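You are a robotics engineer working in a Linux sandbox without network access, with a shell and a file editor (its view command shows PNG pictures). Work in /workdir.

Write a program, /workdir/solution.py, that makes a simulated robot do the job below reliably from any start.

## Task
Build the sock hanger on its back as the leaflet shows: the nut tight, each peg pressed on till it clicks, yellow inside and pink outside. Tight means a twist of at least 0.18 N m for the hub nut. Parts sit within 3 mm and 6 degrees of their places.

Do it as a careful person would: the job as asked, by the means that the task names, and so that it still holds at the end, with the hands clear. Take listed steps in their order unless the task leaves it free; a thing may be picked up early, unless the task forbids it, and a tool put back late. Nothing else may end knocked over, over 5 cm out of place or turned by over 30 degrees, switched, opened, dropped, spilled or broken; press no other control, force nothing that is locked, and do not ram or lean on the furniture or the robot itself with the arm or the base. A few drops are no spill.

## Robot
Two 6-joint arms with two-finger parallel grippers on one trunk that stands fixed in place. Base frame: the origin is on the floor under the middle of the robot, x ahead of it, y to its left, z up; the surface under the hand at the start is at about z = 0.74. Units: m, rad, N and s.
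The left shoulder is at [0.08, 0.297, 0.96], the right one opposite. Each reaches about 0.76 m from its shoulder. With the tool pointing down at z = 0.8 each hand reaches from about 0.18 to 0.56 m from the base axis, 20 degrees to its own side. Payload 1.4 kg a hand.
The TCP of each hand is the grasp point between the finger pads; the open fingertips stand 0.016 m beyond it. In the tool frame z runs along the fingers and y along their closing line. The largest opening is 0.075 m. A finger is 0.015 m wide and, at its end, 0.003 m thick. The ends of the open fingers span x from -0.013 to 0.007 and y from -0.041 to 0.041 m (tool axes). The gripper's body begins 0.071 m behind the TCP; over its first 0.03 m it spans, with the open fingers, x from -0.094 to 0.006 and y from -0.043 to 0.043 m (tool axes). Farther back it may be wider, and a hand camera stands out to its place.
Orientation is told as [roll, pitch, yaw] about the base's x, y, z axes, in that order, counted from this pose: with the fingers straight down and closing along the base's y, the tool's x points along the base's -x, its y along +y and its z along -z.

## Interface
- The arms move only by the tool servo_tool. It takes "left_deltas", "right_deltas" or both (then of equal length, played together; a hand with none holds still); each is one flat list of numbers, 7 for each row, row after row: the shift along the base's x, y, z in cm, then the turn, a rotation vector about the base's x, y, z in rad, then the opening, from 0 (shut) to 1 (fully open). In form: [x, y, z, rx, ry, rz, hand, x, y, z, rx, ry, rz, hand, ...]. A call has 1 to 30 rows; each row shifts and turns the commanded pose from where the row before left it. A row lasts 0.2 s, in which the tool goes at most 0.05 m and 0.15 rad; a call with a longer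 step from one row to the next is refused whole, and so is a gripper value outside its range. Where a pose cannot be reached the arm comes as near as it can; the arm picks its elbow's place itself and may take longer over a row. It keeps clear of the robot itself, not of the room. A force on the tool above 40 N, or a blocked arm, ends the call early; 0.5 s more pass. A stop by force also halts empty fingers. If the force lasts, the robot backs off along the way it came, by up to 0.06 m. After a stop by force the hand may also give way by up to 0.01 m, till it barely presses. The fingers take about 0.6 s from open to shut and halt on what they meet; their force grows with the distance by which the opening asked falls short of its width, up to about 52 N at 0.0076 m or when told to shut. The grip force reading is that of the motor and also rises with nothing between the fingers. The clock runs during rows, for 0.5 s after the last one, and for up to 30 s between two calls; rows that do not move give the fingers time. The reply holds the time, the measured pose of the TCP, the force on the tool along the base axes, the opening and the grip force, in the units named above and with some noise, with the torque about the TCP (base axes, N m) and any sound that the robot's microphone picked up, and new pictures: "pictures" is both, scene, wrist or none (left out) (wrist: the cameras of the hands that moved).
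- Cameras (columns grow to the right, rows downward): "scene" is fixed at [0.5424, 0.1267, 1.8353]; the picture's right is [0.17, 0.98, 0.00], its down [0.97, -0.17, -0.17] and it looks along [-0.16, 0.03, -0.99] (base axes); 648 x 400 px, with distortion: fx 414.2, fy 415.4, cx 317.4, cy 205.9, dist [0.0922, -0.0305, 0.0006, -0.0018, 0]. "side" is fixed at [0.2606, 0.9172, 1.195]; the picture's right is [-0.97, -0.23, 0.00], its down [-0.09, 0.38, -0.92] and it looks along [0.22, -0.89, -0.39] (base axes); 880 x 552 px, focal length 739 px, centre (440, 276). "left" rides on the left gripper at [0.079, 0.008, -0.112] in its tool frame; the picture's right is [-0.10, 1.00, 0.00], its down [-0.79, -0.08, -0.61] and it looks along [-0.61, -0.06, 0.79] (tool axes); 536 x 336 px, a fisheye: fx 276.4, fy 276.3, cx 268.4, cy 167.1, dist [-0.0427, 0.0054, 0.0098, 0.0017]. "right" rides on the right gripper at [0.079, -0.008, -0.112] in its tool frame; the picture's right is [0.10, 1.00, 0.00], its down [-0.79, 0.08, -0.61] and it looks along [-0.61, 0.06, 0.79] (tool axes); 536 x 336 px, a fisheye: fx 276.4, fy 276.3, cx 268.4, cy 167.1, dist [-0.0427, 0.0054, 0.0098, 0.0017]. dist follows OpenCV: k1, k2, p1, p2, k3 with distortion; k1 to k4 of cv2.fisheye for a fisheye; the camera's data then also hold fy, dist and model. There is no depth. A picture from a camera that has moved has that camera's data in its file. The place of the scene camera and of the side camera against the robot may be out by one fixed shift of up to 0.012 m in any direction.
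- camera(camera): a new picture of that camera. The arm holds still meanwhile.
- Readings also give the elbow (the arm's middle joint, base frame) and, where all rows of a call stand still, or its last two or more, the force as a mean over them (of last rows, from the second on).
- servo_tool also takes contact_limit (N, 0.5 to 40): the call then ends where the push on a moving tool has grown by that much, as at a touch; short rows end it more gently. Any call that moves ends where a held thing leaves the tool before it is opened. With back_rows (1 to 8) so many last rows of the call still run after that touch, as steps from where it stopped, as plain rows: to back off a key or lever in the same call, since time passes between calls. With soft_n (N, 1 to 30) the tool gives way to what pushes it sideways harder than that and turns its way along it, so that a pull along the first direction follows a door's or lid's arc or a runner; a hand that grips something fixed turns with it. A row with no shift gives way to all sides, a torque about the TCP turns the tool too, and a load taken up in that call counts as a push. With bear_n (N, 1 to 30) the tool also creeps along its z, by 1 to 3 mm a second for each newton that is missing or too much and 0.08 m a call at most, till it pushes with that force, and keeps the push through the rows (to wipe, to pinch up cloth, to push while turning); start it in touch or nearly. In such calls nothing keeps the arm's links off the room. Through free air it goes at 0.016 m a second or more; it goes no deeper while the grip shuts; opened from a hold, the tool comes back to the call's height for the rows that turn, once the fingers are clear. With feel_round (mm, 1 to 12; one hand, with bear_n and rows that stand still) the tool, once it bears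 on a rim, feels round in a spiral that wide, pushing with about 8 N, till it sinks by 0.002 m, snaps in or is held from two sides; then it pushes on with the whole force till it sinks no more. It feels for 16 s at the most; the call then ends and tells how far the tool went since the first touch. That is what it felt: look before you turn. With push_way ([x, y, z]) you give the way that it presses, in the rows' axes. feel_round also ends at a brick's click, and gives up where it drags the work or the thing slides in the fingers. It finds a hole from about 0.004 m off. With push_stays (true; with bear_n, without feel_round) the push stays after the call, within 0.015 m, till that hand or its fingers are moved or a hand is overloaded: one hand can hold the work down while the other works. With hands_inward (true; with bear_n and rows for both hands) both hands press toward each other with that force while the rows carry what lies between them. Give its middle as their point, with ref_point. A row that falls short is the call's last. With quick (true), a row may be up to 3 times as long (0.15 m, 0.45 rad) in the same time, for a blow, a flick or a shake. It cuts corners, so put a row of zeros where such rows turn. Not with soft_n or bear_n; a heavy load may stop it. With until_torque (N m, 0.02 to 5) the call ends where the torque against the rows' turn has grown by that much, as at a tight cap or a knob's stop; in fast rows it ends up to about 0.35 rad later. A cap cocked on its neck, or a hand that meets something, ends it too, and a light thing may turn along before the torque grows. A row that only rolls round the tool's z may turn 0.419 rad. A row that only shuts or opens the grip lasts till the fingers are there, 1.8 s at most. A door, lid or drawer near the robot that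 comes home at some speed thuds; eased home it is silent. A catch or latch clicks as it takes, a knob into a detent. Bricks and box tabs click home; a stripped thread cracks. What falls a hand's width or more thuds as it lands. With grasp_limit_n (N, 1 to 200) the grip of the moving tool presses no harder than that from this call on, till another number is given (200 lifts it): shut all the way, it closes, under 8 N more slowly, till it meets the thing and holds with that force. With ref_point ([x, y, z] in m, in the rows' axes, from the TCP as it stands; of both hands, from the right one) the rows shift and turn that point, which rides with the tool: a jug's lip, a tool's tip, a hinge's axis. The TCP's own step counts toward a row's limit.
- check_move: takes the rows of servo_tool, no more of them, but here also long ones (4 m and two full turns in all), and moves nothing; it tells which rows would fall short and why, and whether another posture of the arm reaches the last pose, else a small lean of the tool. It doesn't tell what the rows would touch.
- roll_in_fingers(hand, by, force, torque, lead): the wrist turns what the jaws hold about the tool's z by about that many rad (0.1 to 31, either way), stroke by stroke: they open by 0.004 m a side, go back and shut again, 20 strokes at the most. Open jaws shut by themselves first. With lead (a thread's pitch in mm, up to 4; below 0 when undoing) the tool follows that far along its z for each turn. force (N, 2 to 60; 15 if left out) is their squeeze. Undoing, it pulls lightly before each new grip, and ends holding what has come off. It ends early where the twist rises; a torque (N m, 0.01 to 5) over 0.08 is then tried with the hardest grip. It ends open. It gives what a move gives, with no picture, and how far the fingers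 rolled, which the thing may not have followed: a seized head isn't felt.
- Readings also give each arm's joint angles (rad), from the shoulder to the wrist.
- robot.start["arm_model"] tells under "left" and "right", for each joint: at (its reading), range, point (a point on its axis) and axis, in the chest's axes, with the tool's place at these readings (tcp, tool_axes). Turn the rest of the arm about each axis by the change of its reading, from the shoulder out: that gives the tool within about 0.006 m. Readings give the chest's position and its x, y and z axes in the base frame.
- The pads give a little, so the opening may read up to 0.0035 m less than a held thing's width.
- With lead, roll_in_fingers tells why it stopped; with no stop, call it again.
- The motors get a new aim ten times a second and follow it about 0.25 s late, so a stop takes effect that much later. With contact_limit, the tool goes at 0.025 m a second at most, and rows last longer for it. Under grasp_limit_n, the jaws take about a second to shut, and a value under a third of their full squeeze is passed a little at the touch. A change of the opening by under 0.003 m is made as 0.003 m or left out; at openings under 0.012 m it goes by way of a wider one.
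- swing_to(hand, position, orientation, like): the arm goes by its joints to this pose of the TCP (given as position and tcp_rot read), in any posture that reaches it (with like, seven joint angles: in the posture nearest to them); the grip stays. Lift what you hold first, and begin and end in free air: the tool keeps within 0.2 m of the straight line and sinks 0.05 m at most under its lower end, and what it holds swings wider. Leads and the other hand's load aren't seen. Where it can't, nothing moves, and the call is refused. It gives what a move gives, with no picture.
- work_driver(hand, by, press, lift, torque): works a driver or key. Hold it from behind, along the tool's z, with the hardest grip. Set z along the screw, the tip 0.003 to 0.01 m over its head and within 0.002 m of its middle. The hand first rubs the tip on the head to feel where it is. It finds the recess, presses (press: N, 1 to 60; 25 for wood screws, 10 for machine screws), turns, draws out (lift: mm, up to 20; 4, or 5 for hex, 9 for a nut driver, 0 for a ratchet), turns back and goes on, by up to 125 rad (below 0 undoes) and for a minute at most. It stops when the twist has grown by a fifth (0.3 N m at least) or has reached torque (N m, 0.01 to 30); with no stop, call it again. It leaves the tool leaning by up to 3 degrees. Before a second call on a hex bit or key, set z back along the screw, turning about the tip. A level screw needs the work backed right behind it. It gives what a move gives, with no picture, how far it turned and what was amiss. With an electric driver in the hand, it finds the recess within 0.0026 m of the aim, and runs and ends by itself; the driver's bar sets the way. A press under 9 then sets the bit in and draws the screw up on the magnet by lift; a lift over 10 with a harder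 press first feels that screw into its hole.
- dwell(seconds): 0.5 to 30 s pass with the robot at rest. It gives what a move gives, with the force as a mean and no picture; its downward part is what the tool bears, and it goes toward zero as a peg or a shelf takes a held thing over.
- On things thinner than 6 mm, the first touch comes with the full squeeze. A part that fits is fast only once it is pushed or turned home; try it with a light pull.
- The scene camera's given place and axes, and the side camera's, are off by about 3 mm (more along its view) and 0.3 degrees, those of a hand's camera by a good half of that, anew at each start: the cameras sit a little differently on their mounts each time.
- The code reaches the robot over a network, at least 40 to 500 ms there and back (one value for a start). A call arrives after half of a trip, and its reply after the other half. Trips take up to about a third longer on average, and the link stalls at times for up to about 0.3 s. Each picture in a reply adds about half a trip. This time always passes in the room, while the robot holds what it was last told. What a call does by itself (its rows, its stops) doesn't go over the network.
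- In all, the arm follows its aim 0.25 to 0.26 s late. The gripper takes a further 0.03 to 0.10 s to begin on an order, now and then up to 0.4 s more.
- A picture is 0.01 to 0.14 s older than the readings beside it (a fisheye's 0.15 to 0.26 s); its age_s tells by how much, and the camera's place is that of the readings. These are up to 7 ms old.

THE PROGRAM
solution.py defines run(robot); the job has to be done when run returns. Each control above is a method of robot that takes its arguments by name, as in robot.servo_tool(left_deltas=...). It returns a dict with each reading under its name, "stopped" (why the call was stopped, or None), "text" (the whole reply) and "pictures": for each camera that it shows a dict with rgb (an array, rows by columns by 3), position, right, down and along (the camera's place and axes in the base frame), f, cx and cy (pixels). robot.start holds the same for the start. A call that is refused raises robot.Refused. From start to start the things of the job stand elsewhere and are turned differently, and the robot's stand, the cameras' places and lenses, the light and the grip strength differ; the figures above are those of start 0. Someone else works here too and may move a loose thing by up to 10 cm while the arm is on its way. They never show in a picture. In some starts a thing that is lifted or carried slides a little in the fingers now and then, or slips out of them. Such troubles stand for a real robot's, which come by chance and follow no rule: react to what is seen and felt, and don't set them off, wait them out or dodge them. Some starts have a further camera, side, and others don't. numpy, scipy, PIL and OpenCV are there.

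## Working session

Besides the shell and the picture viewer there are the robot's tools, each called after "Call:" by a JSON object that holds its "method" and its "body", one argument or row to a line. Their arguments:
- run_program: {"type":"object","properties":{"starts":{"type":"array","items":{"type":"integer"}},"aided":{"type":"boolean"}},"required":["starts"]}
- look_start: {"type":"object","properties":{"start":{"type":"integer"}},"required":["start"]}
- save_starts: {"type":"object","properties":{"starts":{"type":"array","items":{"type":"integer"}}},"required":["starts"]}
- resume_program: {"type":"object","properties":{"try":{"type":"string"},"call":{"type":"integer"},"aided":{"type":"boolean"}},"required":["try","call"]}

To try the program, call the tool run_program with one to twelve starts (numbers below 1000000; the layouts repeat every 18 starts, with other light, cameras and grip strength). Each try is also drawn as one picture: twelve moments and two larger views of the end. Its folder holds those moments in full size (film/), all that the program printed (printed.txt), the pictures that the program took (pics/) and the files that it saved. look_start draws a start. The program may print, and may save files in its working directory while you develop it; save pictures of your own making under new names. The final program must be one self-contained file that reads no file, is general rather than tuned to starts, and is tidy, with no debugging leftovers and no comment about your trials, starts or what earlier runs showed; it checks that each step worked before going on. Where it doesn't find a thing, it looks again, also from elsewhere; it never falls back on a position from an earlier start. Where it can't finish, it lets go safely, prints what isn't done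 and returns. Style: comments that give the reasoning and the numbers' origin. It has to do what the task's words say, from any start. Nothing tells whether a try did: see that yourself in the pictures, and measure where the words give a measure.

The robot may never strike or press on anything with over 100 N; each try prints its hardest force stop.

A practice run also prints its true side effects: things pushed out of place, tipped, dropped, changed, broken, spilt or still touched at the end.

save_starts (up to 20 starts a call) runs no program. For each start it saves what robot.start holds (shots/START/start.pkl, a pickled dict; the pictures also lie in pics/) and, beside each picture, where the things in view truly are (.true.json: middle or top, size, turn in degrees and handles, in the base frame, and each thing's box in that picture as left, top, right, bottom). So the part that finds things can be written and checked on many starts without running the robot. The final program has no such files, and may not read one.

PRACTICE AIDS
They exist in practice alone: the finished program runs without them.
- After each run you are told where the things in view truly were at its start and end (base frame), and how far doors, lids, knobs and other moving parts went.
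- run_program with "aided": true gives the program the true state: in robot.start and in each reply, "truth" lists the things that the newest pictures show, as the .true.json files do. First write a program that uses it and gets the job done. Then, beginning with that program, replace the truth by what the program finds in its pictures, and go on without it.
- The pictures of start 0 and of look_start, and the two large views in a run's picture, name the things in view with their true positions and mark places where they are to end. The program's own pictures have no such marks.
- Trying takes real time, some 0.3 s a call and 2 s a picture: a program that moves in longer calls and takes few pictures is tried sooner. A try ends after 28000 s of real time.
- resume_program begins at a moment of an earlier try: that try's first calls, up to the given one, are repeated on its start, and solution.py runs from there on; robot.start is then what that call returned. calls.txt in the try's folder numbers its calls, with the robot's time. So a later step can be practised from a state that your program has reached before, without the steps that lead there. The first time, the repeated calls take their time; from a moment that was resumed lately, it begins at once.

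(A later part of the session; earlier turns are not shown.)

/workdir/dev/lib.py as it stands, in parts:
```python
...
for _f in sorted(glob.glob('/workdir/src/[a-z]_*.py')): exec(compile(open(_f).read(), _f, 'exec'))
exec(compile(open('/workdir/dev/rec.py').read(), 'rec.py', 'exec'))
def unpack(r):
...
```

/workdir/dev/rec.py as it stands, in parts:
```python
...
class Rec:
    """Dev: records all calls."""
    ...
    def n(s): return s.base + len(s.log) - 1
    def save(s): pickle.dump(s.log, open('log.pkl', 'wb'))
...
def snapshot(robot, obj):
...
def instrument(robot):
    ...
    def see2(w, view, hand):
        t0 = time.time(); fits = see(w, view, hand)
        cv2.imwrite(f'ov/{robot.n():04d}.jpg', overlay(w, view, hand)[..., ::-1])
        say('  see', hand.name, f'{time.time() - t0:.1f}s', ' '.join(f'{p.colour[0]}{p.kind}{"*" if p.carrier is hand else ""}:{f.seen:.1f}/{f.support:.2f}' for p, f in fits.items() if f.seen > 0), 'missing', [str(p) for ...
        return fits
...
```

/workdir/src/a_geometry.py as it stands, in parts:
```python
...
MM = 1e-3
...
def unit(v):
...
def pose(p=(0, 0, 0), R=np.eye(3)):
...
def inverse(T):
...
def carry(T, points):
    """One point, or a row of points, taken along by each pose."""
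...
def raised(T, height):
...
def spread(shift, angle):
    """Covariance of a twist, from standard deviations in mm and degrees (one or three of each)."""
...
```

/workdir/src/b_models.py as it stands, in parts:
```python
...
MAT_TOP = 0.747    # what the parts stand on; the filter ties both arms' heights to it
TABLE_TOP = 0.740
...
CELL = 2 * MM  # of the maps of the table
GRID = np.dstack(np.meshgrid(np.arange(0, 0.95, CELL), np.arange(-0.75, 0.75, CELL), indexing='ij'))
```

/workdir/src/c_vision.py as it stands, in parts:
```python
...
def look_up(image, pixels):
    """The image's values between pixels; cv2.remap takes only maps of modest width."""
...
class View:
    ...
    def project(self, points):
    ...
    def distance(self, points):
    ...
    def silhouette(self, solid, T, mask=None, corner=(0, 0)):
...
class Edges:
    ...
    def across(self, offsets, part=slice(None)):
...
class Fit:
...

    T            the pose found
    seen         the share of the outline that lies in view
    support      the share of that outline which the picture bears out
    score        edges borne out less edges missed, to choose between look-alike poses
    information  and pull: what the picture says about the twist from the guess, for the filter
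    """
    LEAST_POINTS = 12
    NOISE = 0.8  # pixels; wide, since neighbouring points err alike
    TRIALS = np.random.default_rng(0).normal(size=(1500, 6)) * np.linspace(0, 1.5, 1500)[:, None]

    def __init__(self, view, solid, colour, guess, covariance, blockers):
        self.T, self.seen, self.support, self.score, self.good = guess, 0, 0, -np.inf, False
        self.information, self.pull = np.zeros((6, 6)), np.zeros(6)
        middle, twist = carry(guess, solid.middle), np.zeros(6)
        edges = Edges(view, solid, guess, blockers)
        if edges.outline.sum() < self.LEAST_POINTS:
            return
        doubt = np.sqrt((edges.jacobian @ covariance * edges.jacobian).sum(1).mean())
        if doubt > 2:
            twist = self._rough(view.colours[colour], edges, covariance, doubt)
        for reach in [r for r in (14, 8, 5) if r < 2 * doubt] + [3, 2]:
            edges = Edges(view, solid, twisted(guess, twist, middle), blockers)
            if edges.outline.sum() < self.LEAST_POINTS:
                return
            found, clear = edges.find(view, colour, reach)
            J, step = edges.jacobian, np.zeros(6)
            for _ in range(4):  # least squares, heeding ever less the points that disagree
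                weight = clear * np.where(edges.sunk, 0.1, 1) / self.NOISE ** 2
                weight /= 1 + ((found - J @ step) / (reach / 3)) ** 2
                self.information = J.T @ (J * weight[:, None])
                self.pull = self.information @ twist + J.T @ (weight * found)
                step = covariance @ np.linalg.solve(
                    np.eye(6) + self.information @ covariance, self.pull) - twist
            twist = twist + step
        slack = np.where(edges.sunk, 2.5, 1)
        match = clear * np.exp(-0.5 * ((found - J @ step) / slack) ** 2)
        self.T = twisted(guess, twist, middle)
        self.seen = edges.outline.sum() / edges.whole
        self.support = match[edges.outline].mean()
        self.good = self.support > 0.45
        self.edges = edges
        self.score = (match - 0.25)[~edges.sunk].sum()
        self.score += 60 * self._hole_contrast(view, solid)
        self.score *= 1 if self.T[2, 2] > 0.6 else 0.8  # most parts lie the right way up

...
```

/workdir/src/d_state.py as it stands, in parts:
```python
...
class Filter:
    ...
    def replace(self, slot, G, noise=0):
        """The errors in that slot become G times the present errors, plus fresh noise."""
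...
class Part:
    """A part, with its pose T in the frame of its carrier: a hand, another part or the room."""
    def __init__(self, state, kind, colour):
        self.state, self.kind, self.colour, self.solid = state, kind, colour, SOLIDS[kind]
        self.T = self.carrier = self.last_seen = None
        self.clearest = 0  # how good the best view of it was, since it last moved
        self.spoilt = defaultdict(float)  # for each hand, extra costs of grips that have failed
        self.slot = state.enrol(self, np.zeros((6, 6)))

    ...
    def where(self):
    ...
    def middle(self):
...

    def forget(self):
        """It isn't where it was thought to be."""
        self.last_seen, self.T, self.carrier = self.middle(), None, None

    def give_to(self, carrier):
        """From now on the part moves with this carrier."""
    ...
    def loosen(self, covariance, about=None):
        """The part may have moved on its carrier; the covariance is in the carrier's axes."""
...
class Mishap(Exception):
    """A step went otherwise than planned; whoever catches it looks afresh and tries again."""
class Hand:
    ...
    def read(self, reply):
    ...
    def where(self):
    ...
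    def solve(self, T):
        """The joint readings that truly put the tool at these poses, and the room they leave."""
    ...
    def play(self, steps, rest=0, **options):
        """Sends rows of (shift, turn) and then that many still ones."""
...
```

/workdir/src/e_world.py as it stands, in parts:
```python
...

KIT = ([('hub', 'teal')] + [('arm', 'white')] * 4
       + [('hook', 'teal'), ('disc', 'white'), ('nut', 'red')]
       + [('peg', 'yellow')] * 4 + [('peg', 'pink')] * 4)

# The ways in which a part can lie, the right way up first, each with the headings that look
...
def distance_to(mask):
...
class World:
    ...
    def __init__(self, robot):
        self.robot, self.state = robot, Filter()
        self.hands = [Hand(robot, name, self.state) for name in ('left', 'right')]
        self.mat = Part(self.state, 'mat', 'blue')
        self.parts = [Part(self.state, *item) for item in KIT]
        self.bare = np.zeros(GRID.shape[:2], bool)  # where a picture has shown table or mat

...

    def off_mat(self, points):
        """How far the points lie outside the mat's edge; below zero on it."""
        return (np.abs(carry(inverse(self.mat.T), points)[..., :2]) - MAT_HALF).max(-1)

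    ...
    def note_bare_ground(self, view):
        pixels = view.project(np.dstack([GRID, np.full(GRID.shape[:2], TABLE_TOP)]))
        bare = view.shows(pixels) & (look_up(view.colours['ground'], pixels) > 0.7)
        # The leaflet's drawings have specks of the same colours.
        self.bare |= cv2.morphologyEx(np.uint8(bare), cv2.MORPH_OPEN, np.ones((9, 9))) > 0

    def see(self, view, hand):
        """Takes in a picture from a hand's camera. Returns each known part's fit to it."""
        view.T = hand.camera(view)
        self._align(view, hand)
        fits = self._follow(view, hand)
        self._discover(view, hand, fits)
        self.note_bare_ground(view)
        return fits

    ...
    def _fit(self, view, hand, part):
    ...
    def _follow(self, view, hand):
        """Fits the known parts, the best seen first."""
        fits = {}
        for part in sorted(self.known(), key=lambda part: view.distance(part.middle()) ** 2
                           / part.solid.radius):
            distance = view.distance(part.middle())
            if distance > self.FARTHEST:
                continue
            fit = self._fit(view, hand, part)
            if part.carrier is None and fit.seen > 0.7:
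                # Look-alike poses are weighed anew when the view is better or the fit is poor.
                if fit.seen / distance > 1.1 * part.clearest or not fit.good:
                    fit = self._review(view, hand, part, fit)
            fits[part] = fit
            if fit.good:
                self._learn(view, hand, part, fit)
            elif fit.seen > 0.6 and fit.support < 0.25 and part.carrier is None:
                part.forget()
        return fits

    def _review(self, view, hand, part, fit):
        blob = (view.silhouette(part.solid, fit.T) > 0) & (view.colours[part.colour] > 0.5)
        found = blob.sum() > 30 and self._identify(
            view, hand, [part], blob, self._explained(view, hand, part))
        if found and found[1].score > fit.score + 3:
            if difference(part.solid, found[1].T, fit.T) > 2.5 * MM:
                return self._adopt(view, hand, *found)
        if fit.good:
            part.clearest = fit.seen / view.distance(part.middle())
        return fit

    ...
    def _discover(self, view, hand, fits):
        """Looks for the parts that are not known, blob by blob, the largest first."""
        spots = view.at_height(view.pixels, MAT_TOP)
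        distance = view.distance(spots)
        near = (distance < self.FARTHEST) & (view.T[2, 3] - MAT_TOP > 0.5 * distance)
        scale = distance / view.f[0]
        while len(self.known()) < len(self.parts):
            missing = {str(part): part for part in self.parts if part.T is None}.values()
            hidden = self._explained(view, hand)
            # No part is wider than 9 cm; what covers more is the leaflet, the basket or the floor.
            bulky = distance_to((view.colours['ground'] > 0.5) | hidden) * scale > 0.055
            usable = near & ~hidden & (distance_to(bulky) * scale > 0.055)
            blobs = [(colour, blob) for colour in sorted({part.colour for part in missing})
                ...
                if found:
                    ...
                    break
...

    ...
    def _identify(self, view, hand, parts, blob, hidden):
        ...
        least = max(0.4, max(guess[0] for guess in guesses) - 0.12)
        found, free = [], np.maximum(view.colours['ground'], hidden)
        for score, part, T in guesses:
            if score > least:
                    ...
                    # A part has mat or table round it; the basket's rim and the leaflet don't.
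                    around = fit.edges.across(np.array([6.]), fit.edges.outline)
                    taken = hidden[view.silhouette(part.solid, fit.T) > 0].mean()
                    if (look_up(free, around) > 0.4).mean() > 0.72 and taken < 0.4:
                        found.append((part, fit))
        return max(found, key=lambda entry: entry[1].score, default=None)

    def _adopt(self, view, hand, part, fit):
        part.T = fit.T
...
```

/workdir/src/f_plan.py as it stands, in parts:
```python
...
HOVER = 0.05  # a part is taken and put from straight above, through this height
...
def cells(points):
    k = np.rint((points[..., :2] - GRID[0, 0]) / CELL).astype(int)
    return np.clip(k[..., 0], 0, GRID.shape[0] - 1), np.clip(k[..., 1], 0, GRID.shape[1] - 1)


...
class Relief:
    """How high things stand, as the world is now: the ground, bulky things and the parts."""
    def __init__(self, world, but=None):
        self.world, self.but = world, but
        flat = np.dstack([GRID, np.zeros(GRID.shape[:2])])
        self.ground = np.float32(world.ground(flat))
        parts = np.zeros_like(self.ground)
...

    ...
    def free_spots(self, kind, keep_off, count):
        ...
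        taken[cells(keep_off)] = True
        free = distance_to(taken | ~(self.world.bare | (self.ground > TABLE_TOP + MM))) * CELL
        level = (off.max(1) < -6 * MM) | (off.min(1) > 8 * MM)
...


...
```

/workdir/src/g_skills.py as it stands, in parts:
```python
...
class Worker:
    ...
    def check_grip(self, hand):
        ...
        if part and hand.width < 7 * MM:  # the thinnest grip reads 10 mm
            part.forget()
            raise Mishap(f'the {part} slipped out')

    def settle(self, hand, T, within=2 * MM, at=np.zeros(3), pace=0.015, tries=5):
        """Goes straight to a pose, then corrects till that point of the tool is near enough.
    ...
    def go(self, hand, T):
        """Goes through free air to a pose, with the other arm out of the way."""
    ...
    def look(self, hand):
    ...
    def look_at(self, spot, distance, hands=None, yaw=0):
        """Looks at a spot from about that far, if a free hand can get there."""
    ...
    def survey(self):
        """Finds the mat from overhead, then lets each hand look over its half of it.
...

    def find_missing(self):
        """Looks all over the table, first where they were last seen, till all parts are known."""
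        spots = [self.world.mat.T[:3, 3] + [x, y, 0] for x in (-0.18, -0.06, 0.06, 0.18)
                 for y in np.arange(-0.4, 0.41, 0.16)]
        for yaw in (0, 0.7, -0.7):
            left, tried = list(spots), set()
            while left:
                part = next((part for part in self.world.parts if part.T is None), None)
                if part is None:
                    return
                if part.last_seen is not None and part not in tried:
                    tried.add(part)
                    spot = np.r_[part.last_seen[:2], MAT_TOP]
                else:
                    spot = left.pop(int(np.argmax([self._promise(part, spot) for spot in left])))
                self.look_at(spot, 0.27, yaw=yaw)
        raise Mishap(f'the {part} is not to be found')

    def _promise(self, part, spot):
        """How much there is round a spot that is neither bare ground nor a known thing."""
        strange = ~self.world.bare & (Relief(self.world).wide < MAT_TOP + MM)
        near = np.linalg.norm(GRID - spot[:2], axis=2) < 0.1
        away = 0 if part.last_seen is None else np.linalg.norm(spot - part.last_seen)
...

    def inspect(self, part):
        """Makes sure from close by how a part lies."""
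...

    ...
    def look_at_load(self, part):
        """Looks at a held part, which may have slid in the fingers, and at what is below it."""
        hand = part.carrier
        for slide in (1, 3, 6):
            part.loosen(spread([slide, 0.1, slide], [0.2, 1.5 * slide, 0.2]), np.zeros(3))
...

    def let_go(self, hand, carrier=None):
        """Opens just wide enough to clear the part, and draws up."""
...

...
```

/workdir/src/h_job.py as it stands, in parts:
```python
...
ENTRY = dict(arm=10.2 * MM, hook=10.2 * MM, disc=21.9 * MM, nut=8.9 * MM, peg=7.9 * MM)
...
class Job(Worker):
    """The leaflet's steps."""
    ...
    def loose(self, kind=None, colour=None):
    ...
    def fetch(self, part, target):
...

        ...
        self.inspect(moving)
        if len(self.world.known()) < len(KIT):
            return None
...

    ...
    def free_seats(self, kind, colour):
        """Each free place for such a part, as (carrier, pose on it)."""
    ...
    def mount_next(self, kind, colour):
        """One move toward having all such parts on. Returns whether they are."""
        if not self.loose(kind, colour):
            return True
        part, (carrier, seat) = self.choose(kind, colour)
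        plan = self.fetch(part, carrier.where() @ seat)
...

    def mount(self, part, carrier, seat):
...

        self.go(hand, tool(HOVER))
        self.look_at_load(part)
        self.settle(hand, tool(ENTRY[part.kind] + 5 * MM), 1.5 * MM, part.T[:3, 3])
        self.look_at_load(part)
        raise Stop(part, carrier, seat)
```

View /workdir/v/a.png

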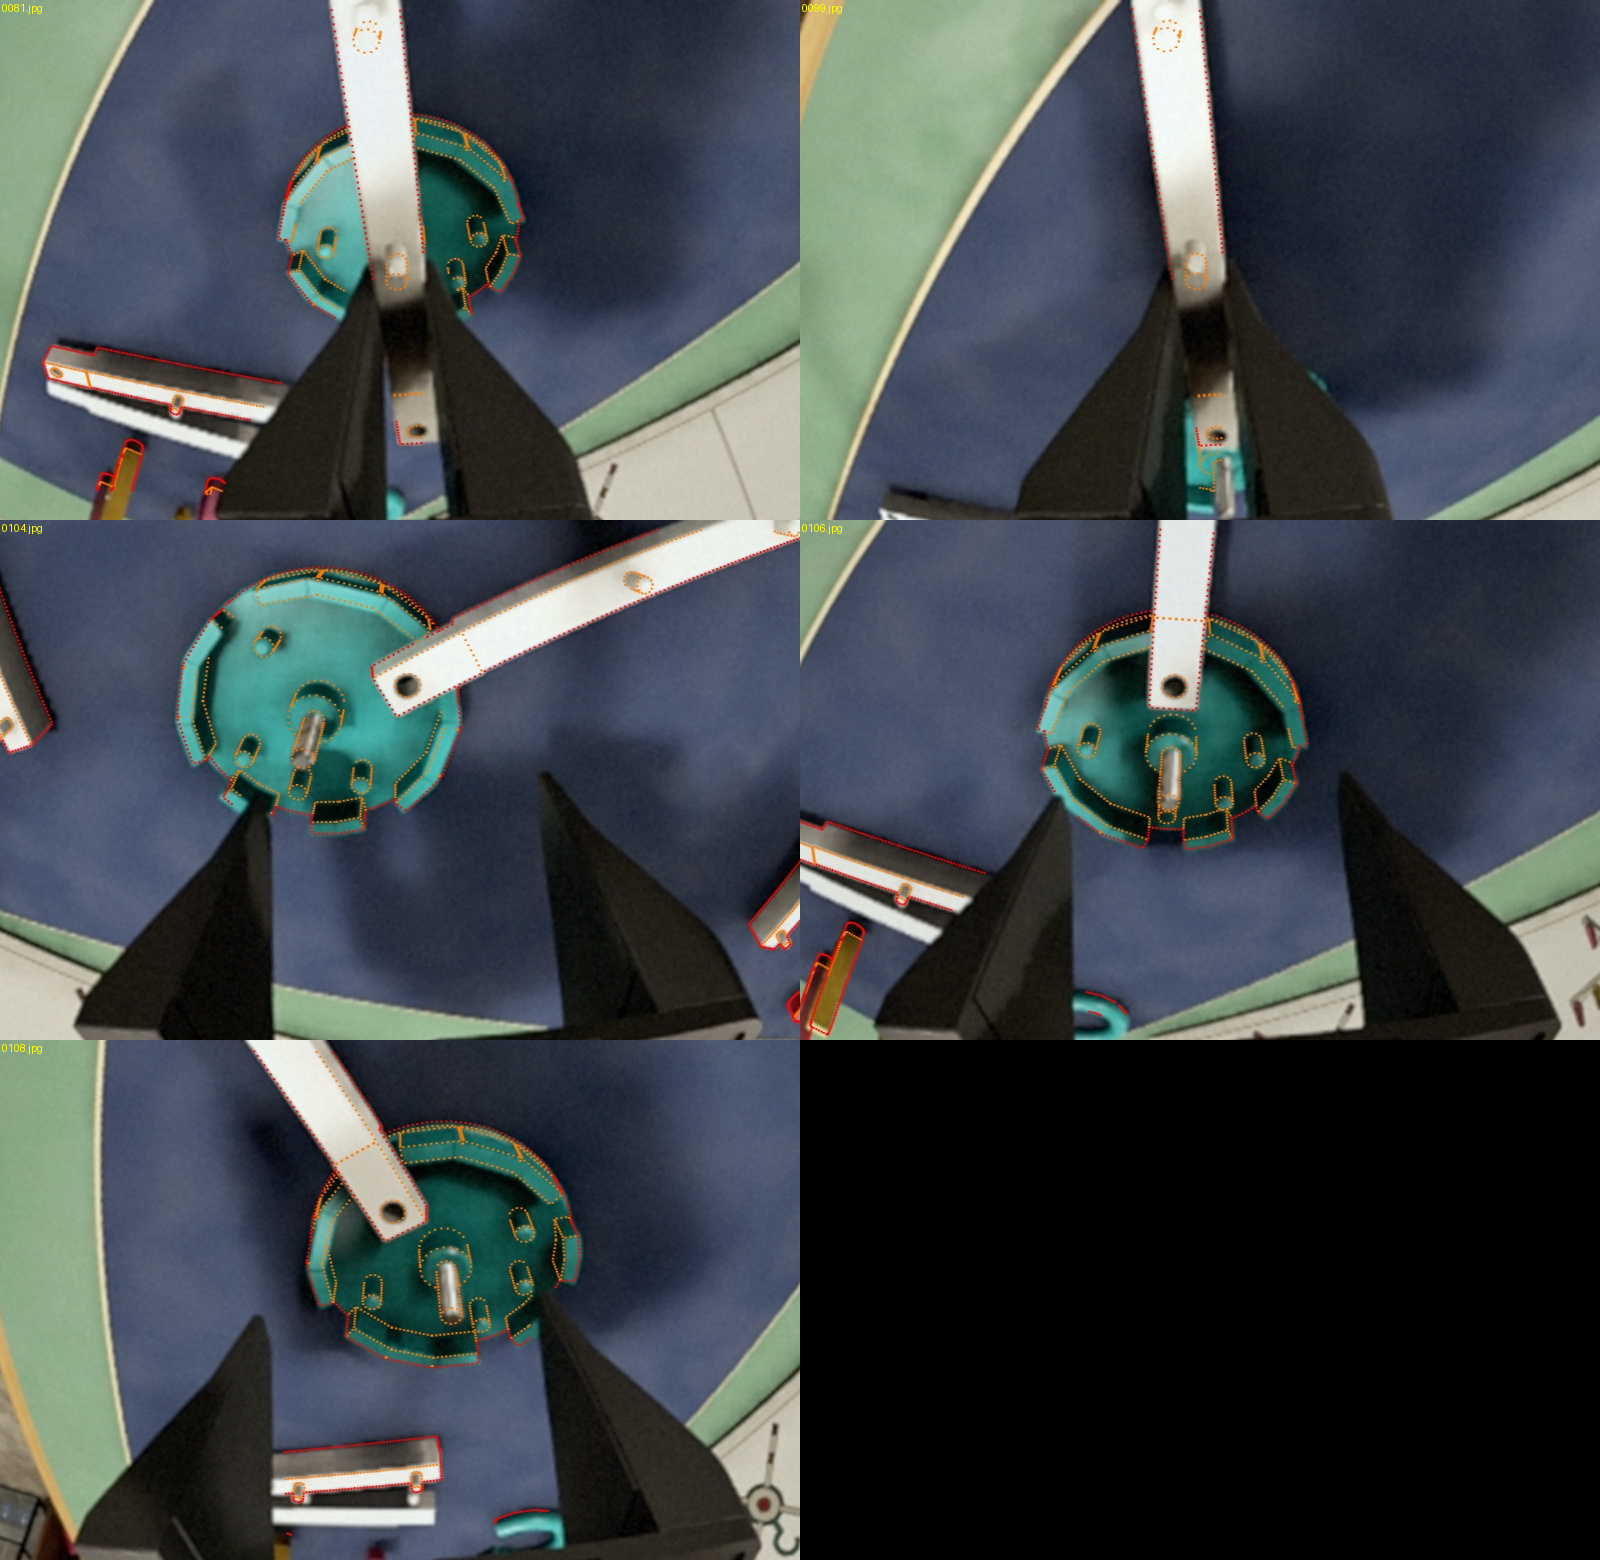

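```bash
cd /workdir && python - <<'E'
s=open('src/c_vision.py').read()
a=s.index("            J, step = edges.jacobian"); b=s.index("        slack =")
s=s[:a]+'''            J, outline, step, misses = edges.jacobian, edges.outline, np.zeros(6), found
            for _ in range(4):  # least squares, heeding ever less the points that disagree
                weight = clear * np.where(edges.sunk, 0.1, 1) / self.NOISE ** 2
                weight /= 1 + (misses / (reach / 3)) ** 2
                # The whole outline may look too wide or too narrow, which says nothing of distance.
                share = weight * outline / (weight @ outline + self.SWELL ** -2)
                heeded = weight[:, None] * (J - np.outer(outline, share @ J))
                self.information = J.T @ heeded
                self.pull = self.information @ twist + found @ heeded
                step = covariance @ np.linalg.solve(
                    np.eye(6) + self.information @ covariance, self.pull) - twist
                misses = found - J @ step
                misses -= outline * np.clip(share @ misses, -1, 1)
            twist = twist + step
'''+s[b:]
s=s.replace("np.exp(-0.5 * ((found - J @ step) / slack) ** 2)","np.exp(-0.5 * (misses / slack) ** 2)")
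s=s.replace('''err alike
''','''err alike
    SWELL = 0.4  # pixels
''')
s=s.replace("        self.edges = edges\n","        self.edges, self.twist = edges, twist\n")
open('src/c_vision.py','w').write(s)

s=open('src/e_world.py').read()
s=s.replace('''KIT = ([('hub', 'teal')] + [('arm', 'white')] * 4
       + [('hook', 'teal'), ('disc', 'white'), ('nut', 'red')]
       + [('peg', 'yellow')] * 4 + [('peg', 'pink')] * 4)
''','''KIT = {('hub', 'teal'): 1, ('arm', 'white'): 4, ('hook', 'teal'): 1, ('disc', 'white'): 1,
       ('nut', 'red'): 1, ('peg', 'yellow'): 4, ('peg', 'pink'): 4}
''')
s=s.replace('''        self.parts = [Part(self.state, *item) for item in KIT]
''','''        # One spare of each sort, so that a false sighting doesn't keep a real part from being
        # entered. The hub can't be mistaken.
        self.parts = [Part(self.state, *sort) for sort, count in KIT.items()
                      for _ in range(count + (sort[0] != 'hub'))]
''')
s=s.replace('''    def off_mat(self''','''    def missing(self):
        """A part of each sort of which too few are known; if it was lost, the one lost last."""
        sorts = [[part for part in self.parts if (part.kind, part.colour) == sort] for sort in KIT]
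        return [next(part for part in parts[::-1] if part.T is None)
                for parts, count in zip(sorts, KIT.values())
                if sum(part.T is not None for part in parts) < count]

    def off_mat(self''',1)
s=s.replace('''        found, free = [], np.maximum(view.colours['ground'], hidden)
''','''        found = []
''')
a=s.index("                    around = fit.edges"); b=s.index("        return max(found")
s=s[:a]+'''                    around = fit.edges.across(np.array([6.]), fit.edges.outline)
                    ground, unseen = (look_up(np.float32(image), around) > 0.4
                                      for image in (view.colours['ground'], hidden))
                    taken = hidden[view.silhouette(part.solid, fit.T) > 0].mean()
                    if ground.mean() > 0.55 and (ground | unseen).mean() > 0.72 and taken < 0.4:
                        found.append((part, fit))
'''+s[b:]
s=s.replace('''            fit = self._fit(view, hand, part)
            if part.carrier is None and''','''            fit = self._fit(view, hand, part)
            if part.carrier is hand:
                fit = self._allow_for_slide(view, hand, part, fit)
            if part.carrier is None and''')
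s=s.replace('''    def _review(self''','''    def _allow_for_slide(self, view, hand, part, fit):
        """Takes a held part to have slid between the pads if that fits the picture better."""
        before = self.state.P.copy()
        part.loosen(spread([4, 0.1, 4], [0.2, 6, 0.2]), np.zeros(3))
        slid = self._fit(view, hand, part)
        if slid.score > max(fit.score, 0) * 1.1 + 6:
            return slid
        self.state.P = before
        return fit

    def _review(self''')
open('src/e_world.py','w').write(s)

s=open('src/d_state.py').read()
s=s.replace("self.T = self.carrier = self.last_seen = None","self.T = self.carrier = None")
s=s.replace('''    def forget(self):
        """It isn't where it was thought to be."""
        self.last_seen, self.T, self.carrier = self.middle(), None, None

''','')
open('src/d_state.py','w').write(s)
s=open('src/e_world.py').read()
s=s.replace("part.forget()","self.forget(part)")
a=s.index("    def missing(self)"); b=s.index("    def off_mat(self")
s=s[:a]+'''    def missing(self):
        """The sorts of which too few are known."""
        known = [part.sort for part in self.known()]
        return [sort for sort, count in KIT.items() if known.count(sort) < count]

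    def forget(self, part):
        """It isn't where it was thought to be."""
        self.last_seen[part.sort] = part.middle()
        part.T = part.carrier = None

'''+s[b:]
s=s.replace("        self.bare = np","        self.last_seen = {}\n        self.bare = np")
s=s.replace("missing = {str(part): part for part in self.parts if part.T is None}.values()","missing = {part.sort: part for part in self.parts[::-1] if part.T is None}.values()")
open('src/e_world.py','w').write(s)
s=open('src/d_state.py').read()
s=s.replace("        self.T = self.carrier = None\n","        self.sort, self.T, self.carrier = (kind, colour), None, None\n")
open('src/d_state.py','w').write(s)

s=open('src/g_skills.py').read()
s=s.replace("part.forget()","self.world.forget(part)")
a=s.index("    def find_missing"); b=s.index("    def inspect")
s=s[:a]+'''    def find_missing(self):
        """Looks all over the table, first where they were last seen, till all parts are known."""
        world = self.world
        for yaw in (0, 0.7, -0.7):
            spots = [world.mat.T[:3, 3] + [x, y, 0] for x in (-0.18, -0.06, 0.06, 0.18)
                     for y in np.arange(-0.4, 0.41, 0.16)]
            spots += [np.r_[spot[:2], MAT_TOP] for spot in world.last_seen.values()]
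            while spots and world.missing():
                # Most promising is what has shown neither bare ground nor a known thing.
                strange = ~world.bare & (Relief(world).wide < MAT_TOP + MM) & world.on_table()
                promise = np.array([strange[np.linalg.norm(GRID - spot[:2], axis=2) < 0.1].mean()
                                    for spot in spots])
                if world.missing()[0] in world.last_seen:
                    promise -= np.linalg.norm(spots - world.last_seen[world.missing()[0]], axis=1)
                self.look_at(spots.pop(promise.argmax()), 0.27, yaw=yaw)
        if world.missing():
            raise Mishap('not to be found: ' + ', '.join(f'{c} {k}' for k, c in world.missing()))

'''+s[b:]
a=s.index("        hand = part.carrier\n        for slide"); b=s.index("    def let_go")
s=s[:a]+'''        fits = self.look(part.carrier)
        if not fits[part].good:
            raise Mishap(f'the {part} is not clearly seen in the fingers')
        return fits

'''+s[b:]
open('src/g_skills.py','w').write(s)
s=open('src/e_world.py').read()
s=s.replace('''    def see(self''','''    def on_table(self):
        """The cells with some bare ground near them."""
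        return cv2.blur(np.float32(self.bare), (31, 31)) > 0.6

    def see(self''')
open('src/e_world.py','w').write(s)
s=open('src/f_plan.py').read()
s=s.replace("free = distance_to(taken | ~(self.world.bare | (self.ground > TABLE_TOP + MM))) * CELL","free = distance_to(taken | ~(self.world.bare | (np.abs(self.world.off_mat(FLOOR)) < 0.012))) * CELL")
s=s.replace('''        flat = np.dstack([GRID, np.zeros(GRID.shape[:2])])
''','').replace("(flat)","(GRID)").replace("FLOOR","GRID").replace("GRID[0, 0])","GRID[0, 0, :2])")
open('src/f_plan.py','w').write(s)
s=open('src/b_models.py').read()
a=s.index("GRID =")
s=s[:a]+'''GRID = np.stack(np.meshgrid(np.arange(0, 0.95, CELL), np.arange(-0.75, 0.75, CELL), TABLE_TOP,
                            indexing='ij'), -1)[:, :, 0]
'''
open('src/b_models.py','w').write(s)
for f in ('src/e_world.py','src/g_skills.py'):
    s=open(f).read()
    s=s.replace("view.project(np.dstack([GRID, np.full(GRID.shape[:2], TABLE_TOP)]))","view.project(GRID)").replace("GRID - spot[:2]","GRID - spot")
    open(f,'w').write(s)
s=open('src/h_job.py').read()
s=s.replace("if len(self.world.known()) < len(KIT):","if moving.T is None or self.world.missing():")
s=s.replace('''        if not self.loose(kind, colour):
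            return True
        part,''','''        if not self.free_seats(kind, colour):
            return True
        part,''')
s=s.replace('''        self.go(hand, tool(HOVER))
        self.look_at_load(part)
        self.settle(hand, tool(ENTRY[part.kind] + 5 * MM), 1.5 * MM, part.T[:3, 3])
        self.look_at_load(part)
''','''        # The fingers hide what is right below them, so the first look is from farther back.
        above = tool(HOVER)
        ahead = carry(inverse(above), carrier.where()[:3, 3])[0]
        back = pose(-unit(above[:3, 0] * [1, 1, 0]) * np.clip(0.01 - ahead, 0, 0.07)) @ above
        self.go(hand, back)
        self.look_at_load(part)
''')
open('src/h_job.py','w').write(s)
s=open('dev/rec.py').read()
s=s.replace("[str(p) for p in w.parts if p.T is None]","len(w.known()), w.missing()[:3]")
open('dev/rec.py','w').write(s)
E
cat > dev/main1.py <<'E'

def run(robot):
    robot = Rec(robot); say = instrument(robot)
    job = Job(robot)
    try:
        try:
            job.survey()
            for step, args in ((job.place_hub, ()), (job.mount_next, ('arm', 'white'))):
                for k in range(8):
                    snapshot(robot, job)
                    job.find_missing()
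                    if step(*args): break
        except Stop as e:
            snapshot(robot, (job, *e.args)); print('stop at', robot.n()); part, carrier, seat = e.args
        hand = part.carrier
        def tool(height, off=(0, 0)): return raised(carrier.where() @ seat @ pose(np.r_[off, 0] * MM), height) @ inverse(part.T)
        def rel():
            d = inverse(carrier.where() @ seat) @ part.where(); return f'{d[:3, 3] / MM} f {hand.force[2]}'
        back = hand.T
        for off in ((0, 0), (1, 0), (-1, 0), (0, 1), (0, -1), (2, 0), (-2, 0), (0, 2), (0, -2)):
            job.settle(hand, tool(0.04), 5 * MM)
            job.settle(hand, tool(0.013, off), 0.6 * MM, part.T[:3, 3], tries=6); out = f'{off} {rel()}'
            for k in range(2):
                hand.play(np.tile([0, 0, -1.5 * MM, 0, 0, 0], (4 + k, 1)), rest=1); out += ' | ' + rel()
            print(out)
            job.settle(hand, raised(hand.T, 0.045), 8 * MM, pace=0.005)
            job.settle(hand, back, 8 * MM); job.look_at_load(part)
    except Exception: traceback.print_exc(); snapshot(robot, job)
    finally: robot.save()
E
cd dev; ./par.sh t_survey.py 0 1 2 4 5 6 8 9 10 11 15 16; cd ..; python dev/build.py dev/rec.py dev/main1.py
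```

```text
007_start0 | 22s | 16 | shift | [-3.64 -5.38  0.39] | white arm d=[24.69 -5.33 -0.56] yaw 1 tilt 4/0
007_start1 | 26s | 16 | shift | [-2.73 -9.    0.47] | MISSING hanger arm [0.379, -0.289, 0.759] | pink peg d=[-4.65  0.76  0.  ] yaw -47 tilt 0/0 | pink peg d=[-0.7  -3.69 -0.01] yaw 4 tilt 0/0 | FALSE white arm [ 0.33 -0.3   0.75]
007_start2 | 23s | 16 | shift | [-0.51 -2.77  0.51] | white arm d=[-11.63  -0.87  -0.49] yaw 1 tilt 5/0 | yellow peg d=[ 4.17 -1.2   0.06] yaw 3 tilt 0/0 | pink peg d=[ 2.1  -0.74 -0.06] yaw 39 tilt 1/0 | pink peg d=[ 3.96 -1.66 -0.  ] yaw 1 tilt 0/0
007_start4 | 23s | 16 | shift | [-10.71   1.22   0.49] | white arm d=[-2.43  0.7  -0.5 ] yaw -180 tilt 0/0 | white disc d=[-4.96 -0.22  4.82] yaw 0 tilt 4/6 | pink peg d=[-3.5  -0.06 -0.08] yaw 30 tilt 0/0 | pink peg d=[-1.35 -1.95  0.03] yaw -81 tilt 1/0 | pink peg d=[ 0.46 -0.35 -0.  ] yaw -32 tilt 1/0
007_start5 | 21s | 16 | shift | [-1.12  5.82  0.5 ] | MISSING hanger arm [0.382, -0.197, 0.759] | white arm d=[-0.47  0.52 -0.85] yaw -179 tilt 3/0 | white arm d=[-0.66  0.43 -0.58] yaw 180 tilt 0/0 | pink peg d=[-4.27  0.18  0.05] yaw -34 tilt 1/0 | FALSE white arm [ 0.37 -0.16  0.76]
007_start6 | 21s | 16 | shift | [4.5  6.56 0.51] | yellow peg d=[-0.57  0.08  0.02] yaw -33 tilt 0/0 | yellow peg d=[ 4.46 -1.71  0.02] yaw 14 tilt 1/0 | pink peg d=[-5.37 -0.09  0.03] yaw -35 tilt 1/0 | pink peg d=[ 2.9  -0.78  0.02] yaw -32 tilt 1/0
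007_start8 | 25s | 15 | shift | [ 0.23 -8.34  0.47] | MISSING hub nut [0.443, 0.367, 0.75] | white arm d=[ 6.04 -0.56 -5.85] yaw -178 tilt 86/0 | yellow peg d=[ 3.45 -3.24  0.09] yaw 89 tilt 1/0 | pink peg d=[-2.59  2.62 -0.07] yaw 37 tilt 1/0
007_start9 | 22s | 15 | shift | [ 5.87 -0.16  0.51] | MISSING hanger hook [0.455, -0.245, 0.755] | white arm d=[ 2.55 -0.05 -0.53] yaw -180 tilt 0/0 | yellow peg d=[ 3.86 -0.19  0.  ] yaw 90 tilt 0/0 | pink peg d=[ 4.28 -2.01  0.01] yaw 11 tilt 0/0
007_start10 | 22s | 16 | shift | [-4.32  0.24  0.49] | white arm d=[-0.55  1.23 -0.55] yaw 180 tilt 0/0 | pink peg d=[ 0.36 -1.26  0.07] yaw -35 tilt 0/0
007_start11 | 23s | 16 | shift | [ 2.61 -2.05  0.48] | white arm d=[ -1.05  -7.65 -11.71] yaw 1 tilt 93/0 | yellow peg d=[ 4.55 -1.57  0.01] yaw 59 tilt 1/0 | pink peg d=[-0.92 -1.47  0.04] yaw -27 tilt 1/0
007_start15 | 21s | 16 | shift | [2.39 7.39 0.49] | white arm d=[-0.41  0.96  0.33] yaw -1 tilt 12/8 | white arm d=[10.29  1.8  -6.18] yaw 179 tilt 80/0 | yellow peg d=[ 0.78 -2.22  0.05] yaw 17 tilt 1/0 | pink peg d=[-1.44 -1.26  0.01] yaw -23 tilt 0/0 | pink peg d=[-1.89 -1.76 -0.06] yaw 38 tilt 1/0
007_start16 | 23s | 16 | shift | [8.03 1.24 0.49] | yellow peg d=[ 0.5   1.02 -0.  ] yaw -60 tilt 0/0 | pink peg d=[-1.07  1.42  0.  ] yaw 25 tilt 1/0
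```

Call:
{"method": "run_program", "body": {
  "starts": [0],
  "aided": true
}}

```text
start 0: the program ran to its end; ended at 307 s after 179 calls; force stops 0; side effects: socks arm0 is still touched; picture: runs/013_start0/film.png
truly, at the start (base frame, m): hanger hub middle [0.435, 0.118, 0.766], turned -95.0 degrees; hanger arm middle [0.343, 0.228, 0.759], turned 167.0 degrees; hanger arm middle [0.424, 0.275, 0.759], turned 0.0 degrees; hanger arm middle [0.402, -0.036, 0.759], turned 103.0 degrees; hanger arm middle [0.424, -0.125, 0.759], turned 0.0 degrees; hanger hook middle [0.556, -0.16, 0.755], turned 73.0 degrees; clamp disc middle [0.647, 0.386, 0.746], turned -11.0 degrees; hub nut middle [0.544, 0.386, 0.754], turned -84.0 degrees; yellow hanger peg middle [0.42, 0.385, 0.78], turned -90.0 degrees; yellow hanger peg middle [0.48, 0.445, 0.78], turned -90.0 degrees; yellow hanger peg middle [0.42, -0.185, 0.78], turned -90.0 degrees; yellow hanger peg middle [0.48, -0.245, 0.78], turned -90.0 degrees; pink hanger peg middle [0.48, 0.385, 0.78], turned -90.0 degrees; pink hanger peg middle [0.42, 0.445, 0.78], turned -90.0 degrees; pink hanger peg middle [0.48, -0.185, 0.78], turned -90.0 degrees; pink hanger peg middle [0.42, -0.245, 0.78], turned -90.0 degrees
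truly, at the end (base frame, m): hanger hub middle [0.448, 0.038, 0.766], turned -90.0 degrees; hanger arm middle [0.431, 0.058, 0.809], turned 134.0 degrees; hanger arm middle [0.424, 0.275, 0.759], turned 0.0 degrees; hanger arm middle [0.298, -0.07, 0.752], turned 86.0 degrees; hanger arm middle [0.424, -0.125, 0.759], turned 0.0 degrees; hanger hook middle [0.556, -0.16, 0.755], turned 73.0 degrees; clamp disc middle [0.647, 0.386, 0.746], turned -11.0 degrees; hub nut middle [0.544, 0.386, 0.754], turned -84.0 degrees; yellow hanger peg middle [0.42, 0.385, 0.78], turned -90.0 degrees; yellow hanger peg middle [0.48, 0.445, 0.78], turned -90.0 degrees; yellow hanger peg middle [0.42, -0.185, 0.78], turned -90.0 degrees; yellow hanger peg middle [0.48, -0.245, 0.78], turned -90.0 degrees; pink hanger peg middle [0.48, 0.385, 0.78], turned -90.0 degrees; pink hanger peg middle [0.42, 0.445, 0.78], turned -90.0 degrees; pink hanger peg middle [0.48, -0.185, 0.78], turned -90.0 degrees; pink hanger peg middle [0.42, -0.245, 0.78], turned -90.0 degrees
stop at 77
(0, 0) [ 0.08 -0.5  12.65] f 0.2 | [-2.08 -1.49  6.76] f -0.4 | [-2.12 -1.08  2.95] f 4.9
(1, 0) [ 0.92 -0.25 12.58] f -2.6 | [0.83 0.72 8.15] f 1.5 | [0.86 1.2  5.05] f 11.0
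(-1, 0) [-2.23  0.9  13.3 ] f 0.7 | [-0.84  0.65  7.61] f 1.0 | [-0.77  0.14  4.41] f 11.6
(0, 1) [ 0.19  0.86 12.47] f -1.5 | [ 0.11 -1.1   9.05] f 0.2 | [-0.05 -0.44  4.86] f 10.0
(0, -1) [-0.22 -1.08 13.36] f 0.7 | [ 0.25 -0.7   8.68] f 1.1 | [-0.12 -0.27  5.08] f 8.0
(2, 0) [ 2.   -0.55 13.55] f 0.6 | [2.73 0.28 7.87] f -0.1 | [ 2.28 -0.3   4.56] f 9.4
(-2, 0) [-2.46 -0.63 13.45] f -0.6 | [-1.61  0.3   8.58] f 1.6 | [-1.02  0.02  4.66] f 10.3
(0, 2) [-0.14  1.58 13.18] f 0.2 | [-1.09  1.46  6.76] f 0.4 | [-0.97  1.23  5.13] f 10.0
(0, -2) [-0.58 -2.52 13.07] f 0.2 | [ 0.61 -2.23  7.35] f 0.0 | [ 1.28 -2.91  4.11] f 10.4
```

```bash
cd /workdir; grep -v " see " runs/013_start0/trace.txt | cut -c1-150 | tail -12;  tail -11 runs/013_start0/trace.txt | cut -c1-150
```

```text
[16 t45] look_at [ 0.56 -0.    0.75] 0.31
[18 t49] look_at [ 0.35 -0.    0.75] 0.31
[20 t52] look_at [ 0.4  -0.04  0.76] 0.21
[22 t57] take white arm right cost 0.5 at [ 414.53 -100.9   746.8 ] yaw 103 tilt 0 lean 0 w 13 to [ 291.83 -137.16  740.  ] yaw 85 tilt 0
[31 t77] put_down white arm [ 291.83 -137.16  740.  ] yaw 85 tilt 0
[40 t87] look_at [0.43 0.12 0.77] 0.21
[43 t98] take teal hub left cost 0.3 at [432.31 115.95 747.02] yaw -5 tilt 0 lean 9 w 16 to [444.07  37.31 747.  ] yaw 0 tilt 0
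[45 t103] look_at [0.51 0.13 0.77] 0.21
[47 t108] take teal hub left cost 0.3 at [505.83 133.4  747.04] yaw -4 tilt 0 lean 9 w 16 to [444.07  37.31 747.  ] yaw 0 tilt 0
[55 t124] put_down teal hub [444.07  37.31 747.  ] yaw 0 tilt 0
[64 t135] look_at [0.34 0.23 0.76] 0.21
[66 t140] take white arm left cost 0.5 at [404.04 215.01 743.01] yaw 169 tilt 7 lean 9 w 13 to [424.72  57.54 747.01] yaw 134 tilt 0
[71 t151]   see left 3.3s warm:0.8/0.89 warm:0.6/0.74 ypeg:1.0/0.80 warm:0.1/0.53 thub:0.4/0.67 ppeg:0.5/0.87 ppeg:1.0/0.84 ypeg:0.5/0.87 rnut:0.8/0.8
[77 t162]   see left 1.7s warm*:0.5/0.90 thub:0.8/0.63 warm:1.0/0.76 warm:0.7/0.68 ypeg:0.6/0.71 ppeg:0.2/0.52 ppeg:0.2/0.45 missing 16 []
[88 t178]   see left 1.6s warm*:0.4/0.91 thub:0.8/0.62 warm:1.0/0.79 warm:0.8/0.69 ypeg:0.6/0.66 ppeg:0.3/0.47 ppeg:0.2/0.33 missing 16 []
[100 t195]   see left 1.4s warm*:0.5/0.90 thub:0.8/0.64 warm:1.0/0.76 warm:0.8/0.69 ypeg:0.6/0.70 ppeg:0.3/0.41 ppeg:0.2/0.32 missing 16 []
[112 t211]   see left 1.7s warm*:0.5/0.87 thub:0.8/0.64 warm:1.0/0.80 warm:0.8/0.70 ypeg:0.7/0.68 ppeg:0.3/0.52 ppeg:0.2/0.40 missing 16 []
[123 t227]   see left 1.2s warm*:0.4/0.88 thub:0.8/0.62 warm:1.0/0.79 warm:0.7/0.68 ypeg:0.6/0.69 ppeg:0.2/0.86 ppeg:0.2/0.44 missing 16 []
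[131 t241]   see left 1.5s warm*:0.5/0.90 thub:0.8/0.63 warm:1.0/0.82 warm:0.8/0.70 ypeg:0.6/0.69 ppeg:0.3/0.46 ppeg:0.2/0.40 missing 16 []
[143 t257]   see left 1.3s warm*:0.5/0.89 thub:0.8/0.67 warm:1.0/0.80 warm:0.8/0.68 ypeg:0.6/0.69 ppeg:0.3/0.55 ppeg:0.2/0.50 missing 16 []
[155 t273]   see left 1.5s warm*:0.5/0.89 thub:0.8/0.65 warm:1.0/0.78 warm:0.7/0.69 ypeg:0.6/0.64 ppeg:0.2/0.51 ppeg:0.2/0.33 missing 16 []
[167 t290]   see left 1.5s warm*:0.4/0.90 thub:0.8/0.63 warm:1.0/0.79 warm:0.8/0.69 ypeg:0.6/0.68 ppeg:0.3/0.43 ppeg:0.2/0.33 missing 16 []
[179 t307]   see left 1.7s warm*:0.5/0.86 thub:0.8/0.65 warm:1.0/0.78 warm:0.8/0.69 ypeg:0.6/0.72 ppeg:0.3/0.50 ppeg:0.2/0.39 missing 16 []
```

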